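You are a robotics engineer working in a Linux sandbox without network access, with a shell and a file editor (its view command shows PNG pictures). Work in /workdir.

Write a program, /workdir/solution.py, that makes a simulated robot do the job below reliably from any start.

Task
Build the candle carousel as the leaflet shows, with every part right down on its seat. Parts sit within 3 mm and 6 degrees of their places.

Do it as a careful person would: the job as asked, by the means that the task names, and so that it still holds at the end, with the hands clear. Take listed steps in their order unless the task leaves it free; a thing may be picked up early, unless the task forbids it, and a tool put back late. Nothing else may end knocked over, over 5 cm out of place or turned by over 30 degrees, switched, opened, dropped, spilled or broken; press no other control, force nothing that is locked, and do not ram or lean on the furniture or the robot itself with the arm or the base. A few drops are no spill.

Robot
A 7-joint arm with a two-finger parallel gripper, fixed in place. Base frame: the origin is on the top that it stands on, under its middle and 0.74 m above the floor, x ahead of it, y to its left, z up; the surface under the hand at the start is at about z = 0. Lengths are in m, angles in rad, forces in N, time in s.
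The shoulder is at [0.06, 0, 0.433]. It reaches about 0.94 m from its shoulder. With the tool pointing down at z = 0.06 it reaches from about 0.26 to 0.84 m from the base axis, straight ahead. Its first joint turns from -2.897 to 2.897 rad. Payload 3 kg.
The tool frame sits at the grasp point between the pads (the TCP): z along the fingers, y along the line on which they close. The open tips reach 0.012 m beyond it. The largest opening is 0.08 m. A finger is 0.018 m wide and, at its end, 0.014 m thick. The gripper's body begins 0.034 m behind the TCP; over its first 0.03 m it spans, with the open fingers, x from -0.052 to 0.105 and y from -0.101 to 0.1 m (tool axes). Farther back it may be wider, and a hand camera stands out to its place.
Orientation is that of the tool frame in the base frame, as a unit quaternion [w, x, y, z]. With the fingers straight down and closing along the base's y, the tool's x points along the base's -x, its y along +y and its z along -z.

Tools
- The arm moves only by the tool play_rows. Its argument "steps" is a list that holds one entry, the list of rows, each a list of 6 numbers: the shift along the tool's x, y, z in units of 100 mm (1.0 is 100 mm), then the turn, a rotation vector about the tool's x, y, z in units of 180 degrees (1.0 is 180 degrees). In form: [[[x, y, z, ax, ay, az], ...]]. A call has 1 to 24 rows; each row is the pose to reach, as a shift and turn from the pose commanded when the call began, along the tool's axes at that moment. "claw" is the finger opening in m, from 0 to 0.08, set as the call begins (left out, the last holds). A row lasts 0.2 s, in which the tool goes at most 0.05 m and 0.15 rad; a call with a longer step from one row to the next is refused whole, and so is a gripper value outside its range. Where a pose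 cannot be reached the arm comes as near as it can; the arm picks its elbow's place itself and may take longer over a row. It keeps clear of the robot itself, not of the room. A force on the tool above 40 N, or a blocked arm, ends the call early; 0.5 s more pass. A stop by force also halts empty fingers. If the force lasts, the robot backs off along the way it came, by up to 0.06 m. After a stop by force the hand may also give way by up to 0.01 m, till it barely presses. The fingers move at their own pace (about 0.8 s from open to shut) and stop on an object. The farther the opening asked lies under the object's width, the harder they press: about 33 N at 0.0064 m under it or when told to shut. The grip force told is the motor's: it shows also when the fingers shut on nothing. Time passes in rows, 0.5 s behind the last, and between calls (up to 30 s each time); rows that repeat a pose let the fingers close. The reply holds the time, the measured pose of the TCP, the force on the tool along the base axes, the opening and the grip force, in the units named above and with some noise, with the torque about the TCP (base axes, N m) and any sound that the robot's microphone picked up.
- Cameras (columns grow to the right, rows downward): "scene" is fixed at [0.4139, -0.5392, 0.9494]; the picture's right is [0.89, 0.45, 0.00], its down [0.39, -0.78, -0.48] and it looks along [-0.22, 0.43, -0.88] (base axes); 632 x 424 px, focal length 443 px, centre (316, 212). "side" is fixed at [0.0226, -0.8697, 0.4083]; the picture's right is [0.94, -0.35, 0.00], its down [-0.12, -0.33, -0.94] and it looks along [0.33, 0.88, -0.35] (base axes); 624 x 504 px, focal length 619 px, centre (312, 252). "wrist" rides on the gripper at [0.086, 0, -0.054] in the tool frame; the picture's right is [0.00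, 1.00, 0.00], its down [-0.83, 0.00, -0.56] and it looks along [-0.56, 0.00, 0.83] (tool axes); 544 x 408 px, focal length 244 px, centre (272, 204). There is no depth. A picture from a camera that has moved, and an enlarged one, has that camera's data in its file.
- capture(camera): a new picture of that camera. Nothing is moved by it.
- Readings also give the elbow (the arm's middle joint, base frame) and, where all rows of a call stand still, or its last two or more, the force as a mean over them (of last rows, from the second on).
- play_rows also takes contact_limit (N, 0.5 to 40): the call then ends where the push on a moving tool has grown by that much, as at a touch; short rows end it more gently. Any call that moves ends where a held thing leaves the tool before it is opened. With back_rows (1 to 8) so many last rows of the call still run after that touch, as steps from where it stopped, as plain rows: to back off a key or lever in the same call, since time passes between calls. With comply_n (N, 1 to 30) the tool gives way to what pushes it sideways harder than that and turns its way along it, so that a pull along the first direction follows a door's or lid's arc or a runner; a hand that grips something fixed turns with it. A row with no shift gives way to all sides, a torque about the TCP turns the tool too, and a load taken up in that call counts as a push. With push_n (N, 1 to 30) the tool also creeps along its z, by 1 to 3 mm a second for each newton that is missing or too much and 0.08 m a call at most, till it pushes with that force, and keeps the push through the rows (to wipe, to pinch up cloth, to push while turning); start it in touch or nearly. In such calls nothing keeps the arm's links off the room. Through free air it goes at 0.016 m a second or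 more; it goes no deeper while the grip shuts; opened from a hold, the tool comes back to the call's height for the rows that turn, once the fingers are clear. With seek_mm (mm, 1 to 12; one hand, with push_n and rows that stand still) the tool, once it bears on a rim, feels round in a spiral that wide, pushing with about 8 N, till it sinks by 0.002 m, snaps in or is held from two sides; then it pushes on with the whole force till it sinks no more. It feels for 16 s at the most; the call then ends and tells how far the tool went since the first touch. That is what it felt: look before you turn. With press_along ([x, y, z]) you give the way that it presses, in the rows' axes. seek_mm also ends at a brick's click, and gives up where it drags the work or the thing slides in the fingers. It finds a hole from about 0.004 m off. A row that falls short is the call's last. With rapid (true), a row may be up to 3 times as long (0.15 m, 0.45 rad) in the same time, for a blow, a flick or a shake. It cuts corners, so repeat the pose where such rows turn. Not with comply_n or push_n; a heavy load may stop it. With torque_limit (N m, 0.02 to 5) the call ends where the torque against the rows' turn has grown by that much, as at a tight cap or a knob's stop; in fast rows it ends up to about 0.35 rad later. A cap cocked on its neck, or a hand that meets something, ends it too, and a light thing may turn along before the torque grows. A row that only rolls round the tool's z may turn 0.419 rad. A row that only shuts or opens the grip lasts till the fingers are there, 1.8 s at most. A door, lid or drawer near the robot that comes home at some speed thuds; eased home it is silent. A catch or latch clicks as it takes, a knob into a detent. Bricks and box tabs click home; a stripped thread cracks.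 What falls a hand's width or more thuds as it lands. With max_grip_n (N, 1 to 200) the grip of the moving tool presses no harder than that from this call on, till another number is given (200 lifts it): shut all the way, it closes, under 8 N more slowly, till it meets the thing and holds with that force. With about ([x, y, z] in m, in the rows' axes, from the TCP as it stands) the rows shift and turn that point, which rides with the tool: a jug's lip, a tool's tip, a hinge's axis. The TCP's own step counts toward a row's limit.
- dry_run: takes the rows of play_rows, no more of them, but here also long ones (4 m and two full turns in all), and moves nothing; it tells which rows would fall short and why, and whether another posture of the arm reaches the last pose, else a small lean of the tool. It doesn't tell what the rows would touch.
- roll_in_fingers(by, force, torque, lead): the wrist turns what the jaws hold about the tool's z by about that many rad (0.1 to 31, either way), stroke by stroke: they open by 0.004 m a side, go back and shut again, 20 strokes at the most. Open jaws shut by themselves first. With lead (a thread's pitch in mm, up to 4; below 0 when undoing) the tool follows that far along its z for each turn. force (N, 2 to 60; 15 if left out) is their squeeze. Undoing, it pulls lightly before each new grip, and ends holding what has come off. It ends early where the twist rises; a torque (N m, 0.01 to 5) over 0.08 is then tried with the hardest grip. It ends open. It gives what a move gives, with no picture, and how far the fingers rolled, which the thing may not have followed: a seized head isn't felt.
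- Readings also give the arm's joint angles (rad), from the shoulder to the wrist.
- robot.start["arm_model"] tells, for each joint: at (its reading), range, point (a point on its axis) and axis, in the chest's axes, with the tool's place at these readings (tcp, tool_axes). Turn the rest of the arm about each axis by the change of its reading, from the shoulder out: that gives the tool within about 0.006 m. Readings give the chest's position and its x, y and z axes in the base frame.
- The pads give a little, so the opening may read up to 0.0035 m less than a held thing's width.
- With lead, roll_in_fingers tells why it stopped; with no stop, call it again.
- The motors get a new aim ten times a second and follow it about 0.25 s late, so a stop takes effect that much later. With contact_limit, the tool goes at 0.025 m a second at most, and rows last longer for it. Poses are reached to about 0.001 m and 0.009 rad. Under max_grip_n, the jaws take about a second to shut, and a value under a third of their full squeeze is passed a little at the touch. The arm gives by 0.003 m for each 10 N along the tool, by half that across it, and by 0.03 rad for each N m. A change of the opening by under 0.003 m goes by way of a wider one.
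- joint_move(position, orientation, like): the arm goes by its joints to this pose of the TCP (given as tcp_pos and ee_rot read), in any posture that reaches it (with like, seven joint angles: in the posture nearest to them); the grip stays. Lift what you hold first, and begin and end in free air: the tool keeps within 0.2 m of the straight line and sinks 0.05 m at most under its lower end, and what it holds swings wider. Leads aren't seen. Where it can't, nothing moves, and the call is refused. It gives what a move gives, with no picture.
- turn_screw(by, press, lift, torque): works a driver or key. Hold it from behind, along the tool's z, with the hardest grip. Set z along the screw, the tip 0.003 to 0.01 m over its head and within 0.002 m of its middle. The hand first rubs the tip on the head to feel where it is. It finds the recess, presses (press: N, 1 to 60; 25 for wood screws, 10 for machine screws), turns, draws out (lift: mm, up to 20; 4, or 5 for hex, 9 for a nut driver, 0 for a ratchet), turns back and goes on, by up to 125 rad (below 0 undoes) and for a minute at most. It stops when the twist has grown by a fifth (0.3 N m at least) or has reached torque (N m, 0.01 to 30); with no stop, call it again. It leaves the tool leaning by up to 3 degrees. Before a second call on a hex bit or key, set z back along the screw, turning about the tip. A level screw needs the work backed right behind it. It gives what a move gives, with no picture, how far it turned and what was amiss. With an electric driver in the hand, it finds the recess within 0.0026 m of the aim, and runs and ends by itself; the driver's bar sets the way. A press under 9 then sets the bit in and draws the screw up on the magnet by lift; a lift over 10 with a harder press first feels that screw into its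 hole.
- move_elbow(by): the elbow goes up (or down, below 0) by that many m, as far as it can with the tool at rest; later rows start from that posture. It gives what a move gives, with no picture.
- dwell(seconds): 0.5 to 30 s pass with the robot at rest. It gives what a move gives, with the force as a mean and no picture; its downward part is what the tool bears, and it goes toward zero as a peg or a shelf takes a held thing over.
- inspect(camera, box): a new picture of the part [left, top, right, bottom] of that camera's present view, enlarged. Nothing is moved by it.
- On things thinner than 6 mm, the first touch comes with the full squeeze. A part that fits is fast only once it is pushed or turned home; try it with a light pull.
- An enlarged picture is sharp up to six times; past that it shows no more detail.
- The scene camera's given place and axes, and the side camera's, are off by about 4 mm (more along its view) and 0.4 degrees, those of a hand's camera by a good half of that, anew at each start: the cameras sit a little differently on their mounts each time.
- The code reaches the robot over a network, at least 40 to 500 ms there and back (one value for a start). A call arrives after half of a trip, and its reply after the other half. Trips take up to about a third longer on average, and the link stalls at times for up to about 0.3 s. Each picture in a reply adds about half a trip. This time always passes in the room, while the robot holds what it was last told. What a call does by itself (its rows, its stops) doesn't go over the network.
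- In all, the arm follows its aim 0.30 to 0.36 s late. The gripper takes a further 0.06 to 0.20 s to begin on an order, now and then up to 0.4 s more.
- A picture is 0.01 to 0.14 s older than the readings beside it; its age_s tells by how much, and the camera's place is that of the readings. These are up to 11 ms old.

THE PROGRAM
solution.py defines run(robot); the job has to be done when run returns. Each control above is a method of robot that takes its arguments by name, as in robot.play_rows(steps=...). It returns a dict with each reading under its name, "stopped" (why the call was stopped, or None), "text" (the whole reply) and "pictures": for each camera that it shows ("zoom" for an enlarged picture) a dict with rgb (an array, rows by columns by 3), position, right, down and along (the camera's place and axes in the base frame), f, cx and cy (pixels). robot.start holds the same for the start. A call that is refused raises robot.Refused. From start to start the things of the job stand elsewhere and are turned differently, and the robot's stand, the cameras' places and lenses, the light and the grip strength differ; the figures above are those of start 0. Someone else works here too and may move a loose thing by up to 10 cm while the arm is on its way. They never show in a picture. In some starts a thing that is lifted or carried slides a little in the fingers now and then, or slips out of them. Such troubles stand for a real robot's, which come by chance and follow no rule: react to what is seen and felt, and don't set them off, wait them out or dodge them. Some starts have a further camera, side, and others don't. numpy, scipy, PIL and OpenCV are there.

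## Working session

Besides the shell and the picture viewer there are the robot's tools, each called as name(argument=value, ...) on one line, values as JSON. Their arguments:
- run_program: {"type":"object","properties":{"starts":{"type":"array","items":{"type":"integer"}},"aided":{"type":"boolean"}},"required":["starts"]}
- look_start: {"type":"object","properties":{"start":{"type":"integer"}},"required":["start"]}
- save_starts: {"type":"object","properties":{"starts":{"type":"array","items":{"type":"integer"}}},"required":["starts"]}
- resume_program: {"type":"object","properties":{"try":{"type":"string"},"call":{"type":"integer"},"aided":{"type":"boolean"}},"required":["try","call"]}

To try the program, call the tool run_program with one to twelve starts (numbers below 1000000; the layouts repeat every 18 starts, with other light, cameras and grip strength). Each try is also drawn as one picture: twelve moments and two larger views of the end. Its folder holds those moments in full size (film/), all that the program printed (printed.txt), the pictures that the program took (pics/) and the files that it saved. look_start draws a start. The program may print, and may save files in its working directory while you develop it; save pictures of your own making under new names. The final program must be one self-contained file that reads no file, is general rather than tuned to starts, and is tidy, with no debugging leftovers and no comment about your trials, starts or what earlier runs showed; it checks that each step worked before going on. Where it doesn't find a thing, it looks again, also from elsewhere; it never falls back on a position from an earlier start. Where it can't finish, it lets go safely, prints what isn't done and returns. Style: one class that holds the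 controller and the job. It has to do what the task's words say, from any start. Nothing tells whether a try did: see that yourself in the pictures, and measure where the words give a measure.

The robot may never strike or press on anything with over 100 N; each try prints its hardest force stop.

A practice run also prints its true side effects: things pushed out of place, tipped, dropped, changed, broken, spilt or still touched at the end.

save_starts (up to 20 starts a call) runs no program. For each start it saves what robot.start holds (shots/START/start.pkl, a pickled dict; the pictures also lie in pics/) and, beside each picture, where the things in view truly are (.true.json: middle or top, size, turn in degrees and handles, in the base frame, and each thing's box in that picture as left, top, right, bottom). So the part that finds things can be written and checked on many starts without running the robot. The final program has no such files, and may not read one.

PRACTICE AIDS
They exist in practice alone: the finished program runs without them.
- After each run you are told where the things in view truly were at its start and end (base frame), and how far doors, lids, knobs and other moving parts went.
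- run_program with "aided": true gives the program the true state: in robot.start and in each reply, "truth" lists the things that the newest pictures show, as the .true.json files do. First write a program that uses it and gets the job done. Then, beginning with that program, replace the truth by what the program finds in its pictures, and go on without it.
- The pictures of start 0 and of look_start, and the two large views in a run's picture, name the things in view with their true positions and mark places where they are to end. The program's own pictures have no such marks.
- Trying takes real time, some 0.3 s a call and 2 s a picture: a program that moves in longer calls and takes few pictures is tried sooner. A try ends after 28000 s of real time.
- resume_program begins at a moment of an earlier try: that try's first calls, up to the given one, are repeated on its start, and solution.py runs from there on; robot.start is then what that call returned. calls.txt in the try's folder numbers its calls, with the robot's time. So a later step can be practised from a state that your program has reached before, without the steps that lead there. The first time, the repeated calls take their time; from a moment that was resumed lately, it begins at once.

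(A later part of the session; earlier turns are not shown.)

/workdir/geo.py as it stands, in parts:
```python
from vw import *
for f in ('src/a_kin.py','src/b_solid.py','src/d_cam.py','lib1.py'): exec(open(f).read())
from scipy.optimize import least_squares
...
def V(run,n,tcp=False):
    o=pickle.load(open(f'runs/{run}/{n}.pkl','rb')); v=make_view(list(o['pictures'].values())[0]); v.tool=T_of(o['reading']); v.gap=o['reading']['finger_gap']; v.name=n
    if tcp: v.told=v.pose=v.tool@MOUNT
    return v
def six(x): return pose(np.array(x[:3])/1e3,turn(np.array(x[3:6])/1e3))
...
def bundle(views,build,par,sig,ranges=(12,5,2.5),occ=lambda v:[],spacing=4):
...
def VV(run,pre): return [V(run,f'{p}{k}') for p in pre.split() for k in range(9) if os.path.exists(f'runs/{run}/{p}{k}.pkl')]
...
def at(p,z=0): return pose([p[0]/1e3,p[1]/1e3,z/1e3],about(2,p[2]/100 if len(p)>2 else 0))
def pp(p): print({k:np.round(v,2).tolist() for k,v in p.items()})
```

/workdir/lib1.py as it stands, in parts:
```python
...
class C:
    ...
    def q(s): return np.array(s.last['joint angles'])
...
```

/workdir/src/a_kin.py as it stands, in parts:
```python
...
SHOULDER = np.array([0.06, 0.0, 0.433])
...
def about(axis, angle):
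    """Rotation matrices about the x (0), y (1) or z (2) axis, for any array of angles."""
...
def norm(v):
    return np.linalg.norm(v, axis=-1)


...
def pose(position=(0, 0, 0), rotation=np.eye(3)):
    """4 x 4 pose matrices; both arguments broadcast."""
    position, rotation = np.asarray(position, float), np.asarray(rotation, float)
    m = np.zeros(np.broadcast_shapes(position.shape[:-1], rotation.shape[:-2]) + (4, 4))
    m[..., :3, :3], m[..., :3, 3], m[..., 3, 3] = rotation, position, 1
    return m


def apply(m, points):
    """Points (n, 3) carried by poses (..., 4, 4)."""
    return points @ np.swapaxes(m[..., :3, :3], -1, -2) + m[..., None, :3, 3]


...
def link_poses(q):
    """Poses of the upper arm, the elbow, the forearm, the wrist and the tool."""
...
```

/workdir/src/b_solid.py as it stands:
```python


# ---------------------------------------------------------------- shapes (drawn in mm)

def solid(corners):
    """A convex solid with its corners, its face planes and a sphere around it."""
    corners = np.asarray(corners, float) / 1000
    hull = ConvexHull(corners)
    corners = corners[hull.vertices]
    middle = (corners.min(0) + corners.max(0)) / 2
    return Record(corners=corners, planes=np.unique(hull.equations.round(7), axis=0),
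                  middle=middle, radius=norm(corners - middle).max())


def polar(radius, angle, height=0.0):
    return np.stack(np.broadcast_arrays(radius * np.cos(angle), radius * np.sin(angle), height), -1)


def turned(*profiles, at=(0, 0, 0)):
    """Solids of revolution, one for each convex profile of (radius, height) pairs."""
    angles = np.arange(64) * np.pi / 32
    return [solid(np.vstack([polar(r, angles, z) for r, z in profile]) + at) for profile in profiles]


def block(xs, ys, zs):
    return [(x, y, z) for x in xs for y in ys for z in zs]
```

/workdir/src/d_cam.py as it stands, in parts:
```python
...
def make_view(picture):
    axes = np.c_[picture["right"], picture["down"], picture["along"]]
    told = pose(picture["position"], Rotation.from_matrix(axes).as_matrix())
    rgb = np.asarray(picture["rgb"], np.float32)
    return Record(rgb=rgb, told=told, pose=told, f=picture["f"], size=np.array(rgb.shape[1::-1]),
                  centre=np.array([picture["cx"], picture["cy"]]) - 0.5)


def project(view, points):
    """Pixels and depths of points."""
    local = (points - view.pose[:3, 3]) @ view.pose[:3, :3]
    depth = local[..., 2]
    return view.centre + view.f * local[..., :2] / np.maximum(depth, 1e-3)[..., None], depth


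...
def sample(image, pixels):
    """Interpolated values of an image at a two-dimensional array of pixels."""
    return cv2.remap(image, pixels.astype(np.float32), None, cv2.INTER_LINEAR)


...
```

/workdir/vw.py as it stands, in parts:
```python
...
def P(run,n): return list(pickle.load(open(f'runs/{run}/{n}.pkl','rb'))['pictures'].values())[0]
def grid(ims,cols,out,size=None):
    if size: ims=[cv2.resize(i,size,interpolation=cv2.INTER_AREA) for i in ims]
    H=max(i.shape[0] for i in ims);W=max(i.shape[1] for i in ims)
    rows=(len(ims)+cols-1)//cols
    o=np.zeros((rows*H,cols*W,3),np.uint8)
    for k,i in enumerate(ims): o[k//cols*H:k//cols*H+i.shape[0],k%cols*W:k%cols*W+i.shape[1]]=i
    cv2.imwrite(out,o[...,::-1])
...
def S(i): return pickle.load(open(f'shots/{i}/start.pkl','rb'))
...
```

View /workdir/v/a.png

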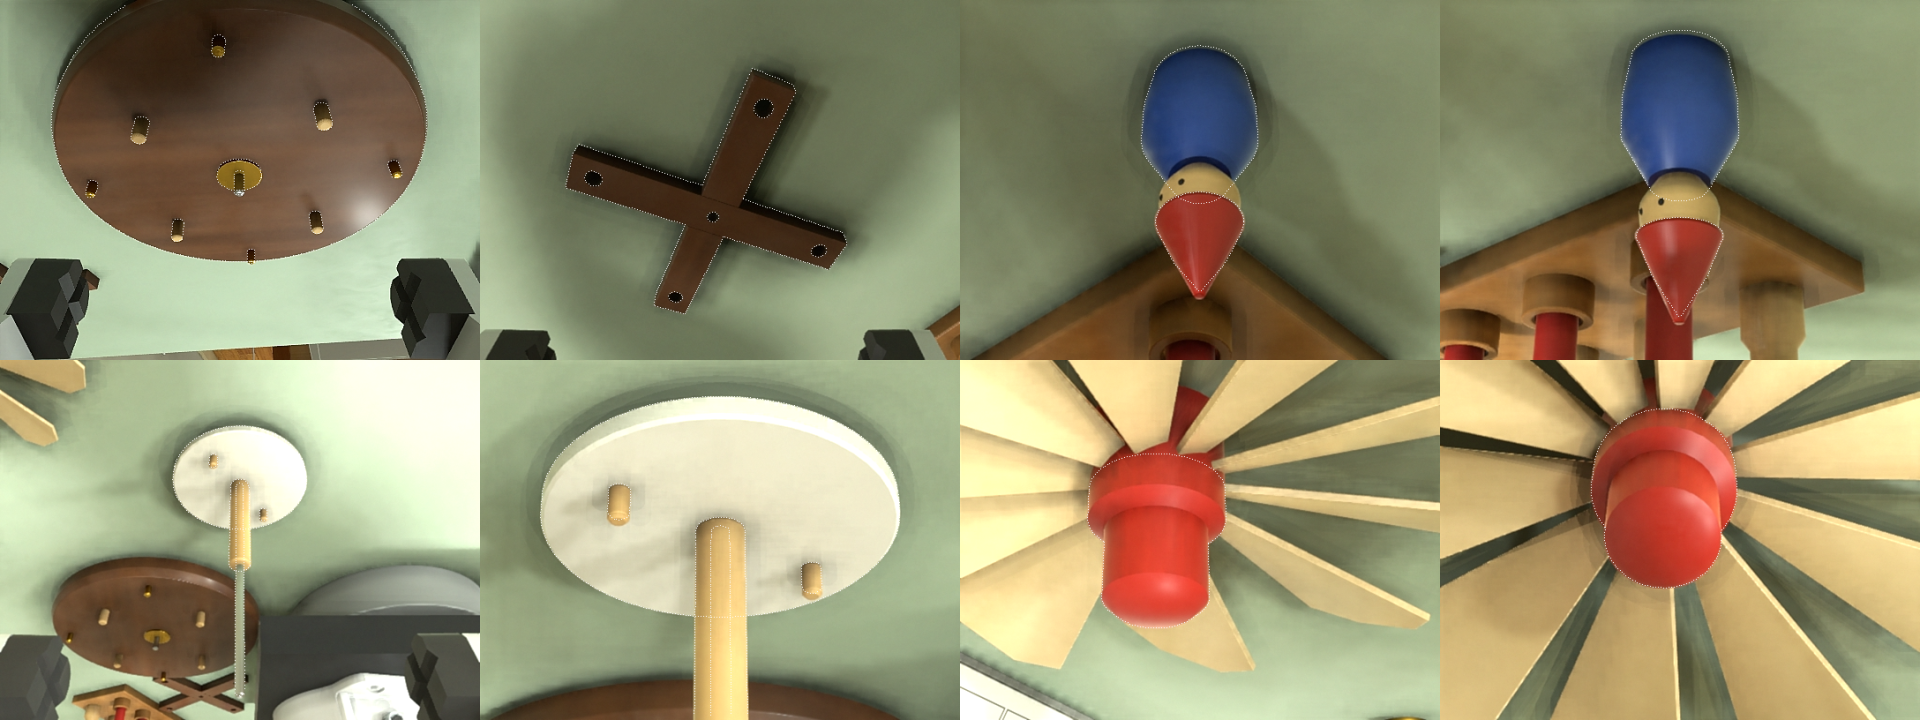

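```bash
cd /workdir; cat > src/c_body.py <<'EOF'


# ---------------------------------------------------------------- the robot's bulk

def balls(*rows):
    """Spheres (x, y, z, radius), given in mm."""
    return np.vstack(rows).astype(float) / 1000


def chain(a, b, step):
    """Spheres in a row from sphere a to sphere b."""
    return np.linspace(a, b, 2 + int(norm(np.subtract(a, b)[:3]) / step))


def ring(radius, height, size, count):
    return np.c_[polar(radius, np.arange(count) * 2 * np.pi / count, height), np.full(count, size)]


def carried(place, spheres):
    centres = apply(place, spheres[:, :3])
    return np.concatenate([centres, np.broadcast_to(spheres[:, 3:], centres.shape[:-1] + (1,))], -1)


LINK_BALLS = (
    balls((0, 0, 120, 62), (0, 0, 180, 62), (0, 0, 250, 62), (82, 55, 316, 58)),
    balls((0, -55, 0, 58), (-82, 0, 70, 60)),
    balls((0, 0, -240, 58), (0, 30, -195, 55), (0, 75, -140, 36), (0, 88, -90, 34),
          (0, 90, -45, 36), (0, 82, 0, 54), (0, 35, 0, 54)),
    balls((0, -8, 0, 52), (-88, 0, -38, 52), (-88, 0, 10, 50), (-88, 0, 58, 50)))
SHOULDER_BALLS = balls(chain((0, -78, 0, 62), (0, 78, 0, 62), 45))
COLUMN_BALLS = balls(chain((60, 0, 200, 66), (60, 0, 400, 66), 40), (55, 0, 130, 82),
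                     (-15, 0, 130, 90))
PEDESTAL_BALLS = balls(
    *[chain((x, -112, 85, 20), (x, 208, 85, 20), 16) for x in (133, 100)],
    *[chain((-190, y, 85, 20), (133, y, 85, 20), 16) for y in (-112, 208)],
    *[chain((-100, y, 85, 20), (70, y, 85, 20), 35) for y in (120, 165)],
    ring(100, 30, 30, 24), chain((-160, 170, 120, 45), (-160, 170, 1000, 45), 50))
HAND_BOXES = np.array([
    [(-21, -102, -66), (21, 102, -34)], [(-27, -102, -80), (27, 102, -55)],
    [(-33, -105, -125), (33, 105, -78)], [(-45, -45, -160), (45, 45, -103)],
    [(-38, -95, -152), (38, 0, -103)], [(-53, -23, -90), (0, 23, -44)],
    [(72, -16, -90), (110, 16, -48)], [(50, -7, -95), (75, 7, -66)],
    [(0, -7, -105), (50, 7, -77)]]) / 1000


def hand_boxes(gap):
    """Low and high corners of boxes around the hand and its fingers, in the tool frame."""
    finger = np.array([[(-9, 0, -7), (9, 15, 9.5)], [(-6.5, 0, 0), (6.5, 15, 12)],
                       [(-11, 8, -20), (11, 23, -6)], [(-11, 14, -34), (11, 27, -18)]]) / 1000
    finger += [0, gap / 2, 0]
    return np.vstack([HAND_BOXES, finger, np.sort(finger * [1, -1, 1], axis=1)])


def hand_room(tools, spheres, gap, limit=0.04):
    """Distance (up to the limit) from the hand at poses (n, 4, 4) to spheres (m, 4) or (n, m, 4)."""
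    local = (spheres[..., :3] - tools[:, None, :3, 3]) @ tools[:, :3, :3]
    radius = np.broadcast_to(spheres[..., 3], local.shape[:2])
    boxes = hand_boxes(gap)
    outside = np.maximum(boxes[:, 0].min(0) - local, local - boxes[:, 1].max(0)).max(-1)
    which, near = np.nonzero(outside - radius < limit)
    local, radius, room = local[which, near], radius[which, near], np.full(len(tools), limit)
    distance = np.full(len(local), np.inf)
    for low, high in boxes:
        distance = np.minimum(distance, norm(local - np.clip(local, low, high)))
    np.minimum.at(room, which, distance - radius)
    return room


def hand_corners(gap):
    return np.vstack([block(*box.T) for box in hand_boxes(gap)])


def ball_room(some, others):
    """Least distance between the spheres (n, k, 4) and the spheres (m, 4) or (n, m, 4)."""
    a, b = some[..., :3], others[..., :3]
    square = (a * a).sum(-1)[..., None] + (b * b).sum(-1)[..., None, :] - 2 * a @ np.swapaxes(b, -1, -2)
    gaps = np.sqrt(np.maximum(square, 0)) - some[..., 3:] - others[..., None, :, 3]
    return gaps.min((-1, -2), initial=1.0)


def own_room(q, links, gap):
    """How far the forearm and the hand stay from the robot's own column and upper arm."""
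    trunk = np.concatenate([carried(pose(SHOULDER, about(2, q[:, 0])), SHOULDER_BALLS),
                            np.broadcast_to(COLUMN_BALLS, (len(q),) + COLUMN_BALLS.shape)], 1)
    wrist = np.concatenate([carried(links[2], LINK_BALLS[2][2:]), carried(links[3], LINK_BALLS[3])], 1)
    upper = np.concatenate([trunk, carried(links[0], LINK_BALLS[0])], 1)
    folded = hand_room(links[4], carried(links[2], LINK_BALLS[2][:4]), gap)
    return np.minimum.reduce([ball_room(wrist, trunk), hand_room(links[4], upper, gap), folded + 0.01])
EOF
sed -i "s#'src/b_solid.py',#'src/b_solid.py','src/c_body.py',#" geo.py
cat > /tmp/t.py <<'EOF'
exec(open('geo.py').read())
def draw(v,q,gap):
    im=v.rgb.astype(np.uint8).copy(); L=link_poses(np.array(q))
    for b in np.vstack([carried(L[i],LINK_BALLS[i]) for i in range(4)]+[COLUMN_BALLS,carried(pose(SHOULDER,about(2,q[0])),SHOULDER_BALLS),PEDESTAL_BALLS[::3]]):
        uv,d=project(v,b[:3]); cv2.circle(im,tuple(uv.round().astype(int)),int(b[3]*v.f/d),(255,0,0))
    for b in hand_boxes(gap):
        uv=project(v,apply(L[4],np.array(block(*b.T))))[0]; cv2.polylines(im,[cv2.convexHull(uv.round().astype(np.int32))],True,(0,0,255))
    return im
ims=[]
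for k in range(2):
    o=pickle.load(open(f'runs/005_start0/handpose{k}.pkl','rb')); ims.append(draw(make_view(P('005_start0',f'handz{k}')),o['joint angles'],0.08))
for i,c in((5,'scene'),(0,'scene')):
    s=S(i); ims.append(draw(make_view(s['pictures'][c]),s['joint angles'],0.08))
r='008_start19'; vs=VV(r,'s'); E=six([0.82, 1.59, -1.26, -1.85, 0.65, 1.56])
for v in vs: v.pose=v.told@E
def build(p):
    l=p['l'];q=p['q']
    return [[([solid(block((0,1),(-l[0],l[0]),(l[3],))+block((l[1],l[1]+1),(-l[0],l[0]),(l[2],)))],at(p['at'])),([solid(block(q[:2],q[2:4],q[4:]))],np.eye(4))]]*len(vs)
p,i2=bundle(vs,build,dict(at=[492,-225,-10],l=[210,200,220,2],q=[-200,147,-125,222,70,100]),dict(at=20,l=20,q=10),(20,20,12,5,2.5),hand,6); pp(p)
vf=VV('009_start19','fan')
for v in vf: v.pose=v.told@E
def blade(p,k):
    o=p['o']; pts=np.array([(x,s*y,z) for x,y in o for s in(1,-1) for z in(-0.8,0.8)])
    return solid((pts@about(0,p['pitch']/100).T+[0,0,p['z']])@about(2,k*np.pi/5).T)
def build(p): return [[([blade(p,k) for k in range(10)],at([349.06,-349.26,p['yaw']]))]]*len(vf)
v=vf[0]; a=np.arange(720)*np.pi/360; c=sample(v.rgb,project(v,polar(0.085,a,0.02)+[0.34906,-0.34926,0])[0][None])[0]; yaw=np.angle(((c[:,0]>c[:,1])*np.exp(10j*a)).sum())/10
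best=None
for pitch in(50,-50):
    p,i3=bundle(vf,build,dict(yaw=yaw*100,pitch=pitch,z=19,o=[(15,3.5),(80,20),(100,9)]),dict(yaw=3,pitch=10,z=3,o=[[.1,1],[5,5],[5,5]]),(15,12,8,5,2.5),hand,8); pp(p); ims.append(i3[1])
vg=[V('006_start17','shut'),V('006_start17','gap20')]
grid(ims+[i2[3],i2[1]],4,'v/a.png',(480,360))
EOF
time python3 /tmp/t.py
```

```text
resid [('s0', 51, 0.17), ('s1', 74, 0.15), ('s2', 91, 0.04), ('s3', 84, 0.17), ('s4', 83, 0.06), ('s5', 77, 0.11), ('s6', 88, 0.1), ('s7', 89, 0.1), ('s8', 117, 0.1)]
{'at': [489.13, -223.46, -9.92], 'l': [202.86, 150.65, 265.16, 5.95], 'q': [-198.33, 146.06, -128.75, 217.2, 68.59, 102.12]}
resid [('fan0', 446, 0.12), ('fan1', 404, 0.18), ('fan2', 286, 0.17), ('fan3', 422, 0.45)]
{'yaw': -31.44, 'pitch': 40.87, 'z': 19.27, 'o': [[15.05, 4.03], [87.68, 20.82], [97.66, 10.0]]}
resid [('fan0', 446, 0.12), ('fan1', 405, 0.18), ('fan2', 286, 0.18), ('fan3', 421, 0.46)]
{'yaw': -31.44, 'pitch': 40.73, 'z': 19.27, 'o': [[15.05, 4.04], [87.68, 20.81], [97.66, 9.98]]}
real	0m1.923s
user	0m1.975s
sys	0m0.107s
```

View /workdir/v/a.png

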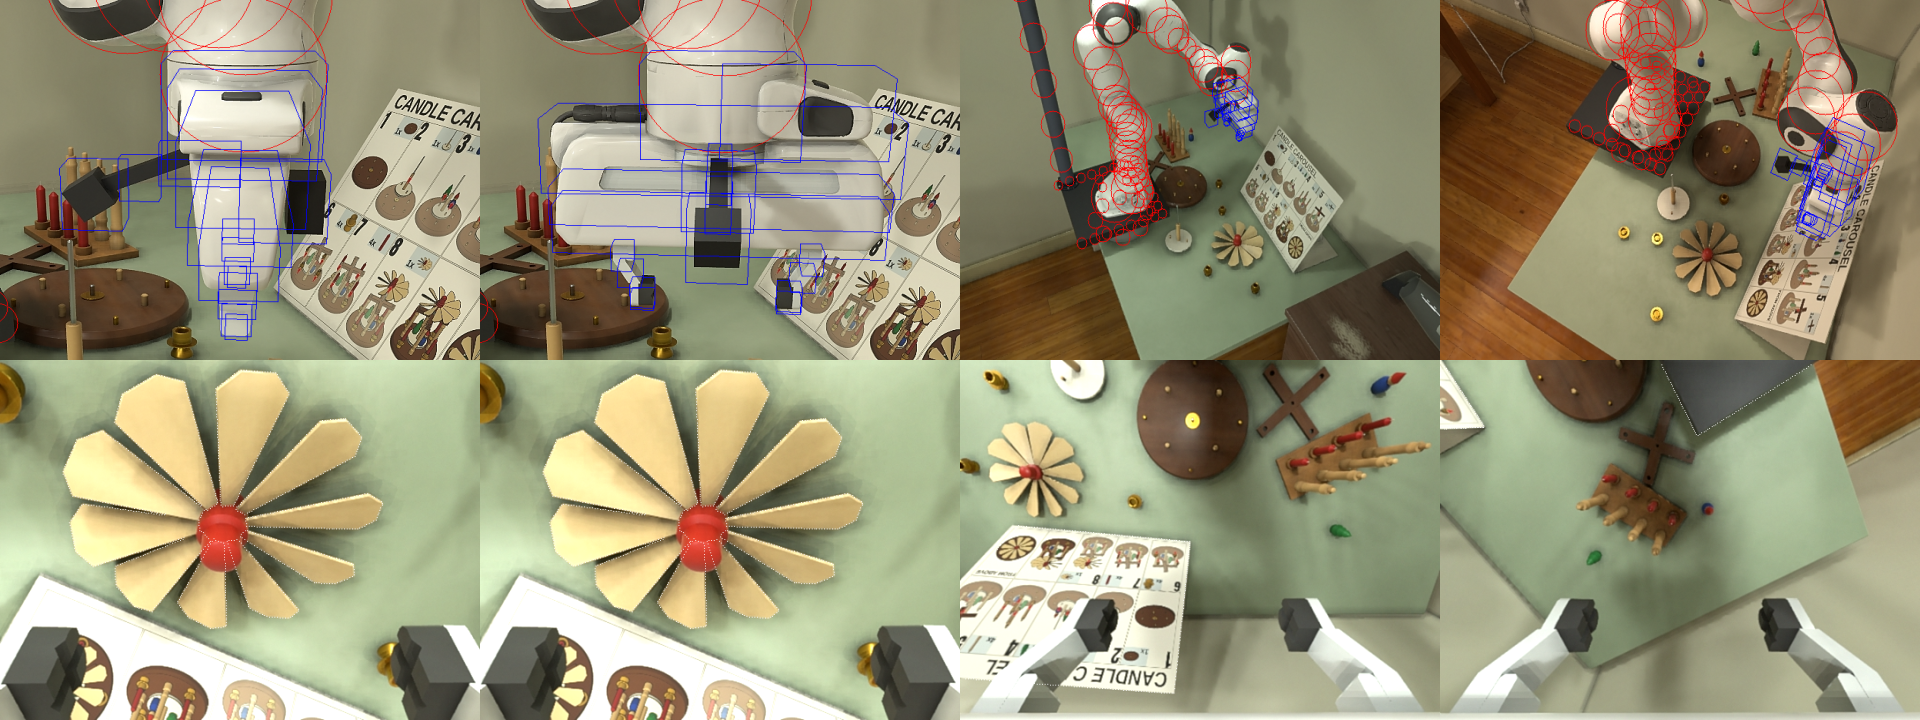

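```bash
cd /workdir && ls -la . src v | head -150 && cat src/a_kin.py
```

```text
.:
total 68
drwxr-xr-x  8 agent agent 4096 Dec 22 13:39 .
drwxr-xr-x 22 root  root  4096 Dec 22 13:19 ..
-rw-r--r--  1 agent agent 4476 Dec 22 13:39 geo.py
-rw-r--r--  1 agent agent  750 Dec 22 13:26 kin0.py
-rw-r--r--  1 agent agent 2021 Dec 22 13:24 lib0.py
-rw-r--r--  1 agent agent 2799 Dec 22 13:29 lib1.py
drwxr-xr-x  2 agent agent 4096 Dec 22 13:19 pics
drwxr-xr-x 16 agent agent 4096 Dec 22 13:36 runs
drwxr-xr-x 20 agent agent 4096 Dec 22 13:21 shots
-rw-r--r--  1 agent agent 9879 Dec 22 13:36 solution.py
drwxr-xr-x  2 agent agent 4096 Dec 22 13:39 src
drwxr-xr-x  3 agent agent 4096 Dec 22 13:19 start0
drwxr-xr-x  2 agent agent 4096 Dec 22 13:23 v
-rw-r--r--  1 agent agent 2482 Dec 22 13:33 vw.py

src:
total 32
drwxr-xr-x 2 agent agent 4096 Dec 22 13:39 .
drwxr-xr-x 8 agent agent 4096 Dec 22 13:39 ..
-rw-r--r-- 1 agent agent 4612 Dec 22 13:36 a_kin.py
-rw-r--r-- 1 agent agent 1010 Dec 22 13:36 b_solid.py
-rw-r--r-- 1 agent agent 4255 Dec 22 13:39 c_body.py
-rw-r--r-- 1 agent agent 3162 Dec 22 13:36 d_cam.py

v:
total 10912
drwxr-xr-x 2 agent agent    4096 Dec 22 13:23 .
drwxr-xr-x 8 agent agent    4096 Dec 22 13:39 ..
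-rw-r--r-- 1 agent agent 1983179 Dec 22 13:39 a.png
-rw-r--r-- 1 agent agent 2467881 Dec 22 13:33 b.png
-rw-r--r-- 1 agent agent 2227330 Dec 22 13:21 scenes0.png
-rw-r--r-- 1 agent agent 2199321 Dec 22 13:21 scenes1.png
-rw-r--r-- 1 agent agent 2280238 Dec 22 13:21 scenes2.png
from types import SimpleNamespace as Record

import cv2
import numpy as np
from scipy.spatial import ConvexHull
from scipy.spatial.transform import Rotation

UP = np.array([0.0, 0.0, 1.0])

# ---------------------------------------------------------------- the arm

SHOULDER = np.array([0.06, 0.0, 0.433])
UPPER_ARM = np.array([0.0825, 0.0, 0.316])
FOREARM = np.array([-0.0825, 0.0, 0.384])
WRIST_TO_TCP = np.array([-0.088, 0.0, 0.207])
JOINT_LOW = np.array([-2.862, -1.727, -2.862, 0.105, -2.862, -0.575, -3.647])
JOINT_HIGH = np.array([2.862, 1.727, 2.862, 3.036, 2.862, 3.124, 2.076])


def about(axis, angle):
    """Rotation matrices about the x (0), y (1) or z (2) axis, for any array of angles."""
    angle = np.asarray(angle, float)
    i, j = (axis + 1) % 3, (axis + 2) % 3
    m = np.zeros(angle.shape + (3, 3))
    m[..., axis, axis] = 1
    m[..., i, i] = m[..., j, j] = np.cos(angle)
    m[..., j, i] = np.sin(angle)
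    m[..., i, j] = -np.sin(angle)
    return m


def turn(vector):
    return Rotation.from_rotvec(vector).as_matrix()


def turn_vector(matrix):
    return Rotation.from_matrix(matrix).as_rotvec()


def norm(v):
    return np.linalg.norm(v, axis=-1)


def unit(v):
    return v / np.maximum(norm(v), 1e-12)[..., None]


def wrap(angle, period=2 * np.pi):
    return (angle + period / 2) % period - period / 2


def pose(position=(0, 0, 0), rotation=np.eye(3)):
    """4 x 4 pose matrices; both arguments broadcast."""
    position, rotation = np.asarray(position, float), np.asarray(rotation, float)
    m = np.zeros(np.broadcast_shapes(position.shape[:-1], rotation.shape[:-2]) + (4, 4))
    m[..., :3, :3], m[..., :3, 3], m[..., 3, 3] = rotation, position, 1
    return m


def apply(m, points):
    """Points (n, 3) carried by poses (..., 4, 4)."""
    return points @ np.swapaxes(m[..., :3, :3], -1, -2) + m[..., None, :3, 3]


def shifted(m, by):
    return pose(by) @ m


def tool_axes(yaw, lean):
    """Fingers down, the camera's side towards yaw, the wrist leaning away from that side."""
    return about(2, yaw) @ about(0, np.pi) @ about(1, lean)


def link_poses(q):
    """Poses of the upper arm, the elbow, the forearm, the wrist and the tool."""
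    r3 = about(2, q[..., 0]) @ about(1, q[..., 1]) @ about(2, q[..., 2])
    elbow = SHOULDER + r3 @ UPPER_ARM
    r4 = r3 @ about(1, q[..., 3])
    wrist = elbow + r4 @ FOREARM
    r5 = r4 @ about(2, q[..., 4])
    r6 = r5 @ about(1, q[..., 5])
    tool = pose(wrist + r6 @ WRIST_TO_TCP, r6 @ about(2, q[..., 6]))
    return pose(SHOULDER, r3), pose(elbow, r4), pose(wrist, r5), pose(wrist, r6), tool


def postures(tools, step=0.1, margin=0.06):
    """All postures for tool poses (n, 4, 4), sampled over the last joint: (which pose, joints)."""
    q7 = np.arange(JOINT_LOW[6] + margin, JOINT_HIGH[6] - margin, step)
    index, q7 = np.repeat(np.arange(len(tools)), len(q7)), np.tile(q7, len(tools))
    r6 = tools[index, :3, :3] @ about(2, -q7)
    reach = tools[index, :3, 3] - r6 @ WRIST_TO_TCP - SHOULDER
    a, b = norm(UPPER_ARM), norm(FOREARM)
    cosine = (norm(reach) ** 2 - a * a - b * b) / (2 * a * b)
    q4 = np.arccos(np.clip(cosine, -1, 1)) + np.arccos(UPPER_ARM @ FOREARM / (a * b))
    in4 = about(1, -q4) @ UPPER_ARM + FOREARM
    in6 = np.einsum("nij,ni->nj", r6, reach)
    ratio = in4[:, 2] / np.hypot(in6[:, 0], in6[:, 2])
    keep = np.flatnonzero((cosine < 0.97) & (q4 < JOINT_HIGH[3] - margin) & (abs(ratio) < 1))
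    sign, keep = np.repeat([1, -1], len(keep)), np.tile(keep, 2)
    index, q7, r6, q4, in4, in6, ratio = (v[keep] for v in (index, q7, r6, q4, in4, in6, ratio))
    q6 = wrap(sign * np.arccos(ratio) - np.arctan2(in6[:, 0], in6[:, 2]))
    in5 = np.einsum("nij,nj->ni", about(1, q6), in6)
    q5 = wrap(np.arctan2(0, in4[:, 0]) - np.arctan2(in5[:, 1], in5[:, 0]))
    r3 = r6 @ about(1, -q6) @ about(2, -q5) @ about(1, -q4)
    q1, q2 = np.arctan2(r3[:, 1, 2], r3[:, 0, 2]), np.arccos(np.clip(r3[:, 2, 2], -1, 1))
    q3 = np.arctan2(r3[:, 2, 1], -r3[:, 2, 0])
    q = np.vstack([np.c_[q1, q2, q3, q4, q5, q6, q7],
                   np.c_[wrap(q1 + np.pi), -q2, wrap(q3 + np.pi), q4, q5, q6, q7]])
    inside = ((q > JOINT_LOW + margin - 1e-9) & (q < JOINT_HIGH - margin)).all(1)
    return np.tile(index, 2)[inside], q[inside]


def swivel(q):
    """How far the elbow is swung out of the upright plane through shoulder and wrist."""
    links = link_poses(q)
    line = unit(links[2][..., :3, 3] - SHOULDER)
    side = unit(np.cross(UP, line))
    elbow = links[1][..., :3, 3] - SHOULDER
    return np.arctan2((elbow * side).sum(-1), (elbow * np.cross(line, side)).sum(-1))
```

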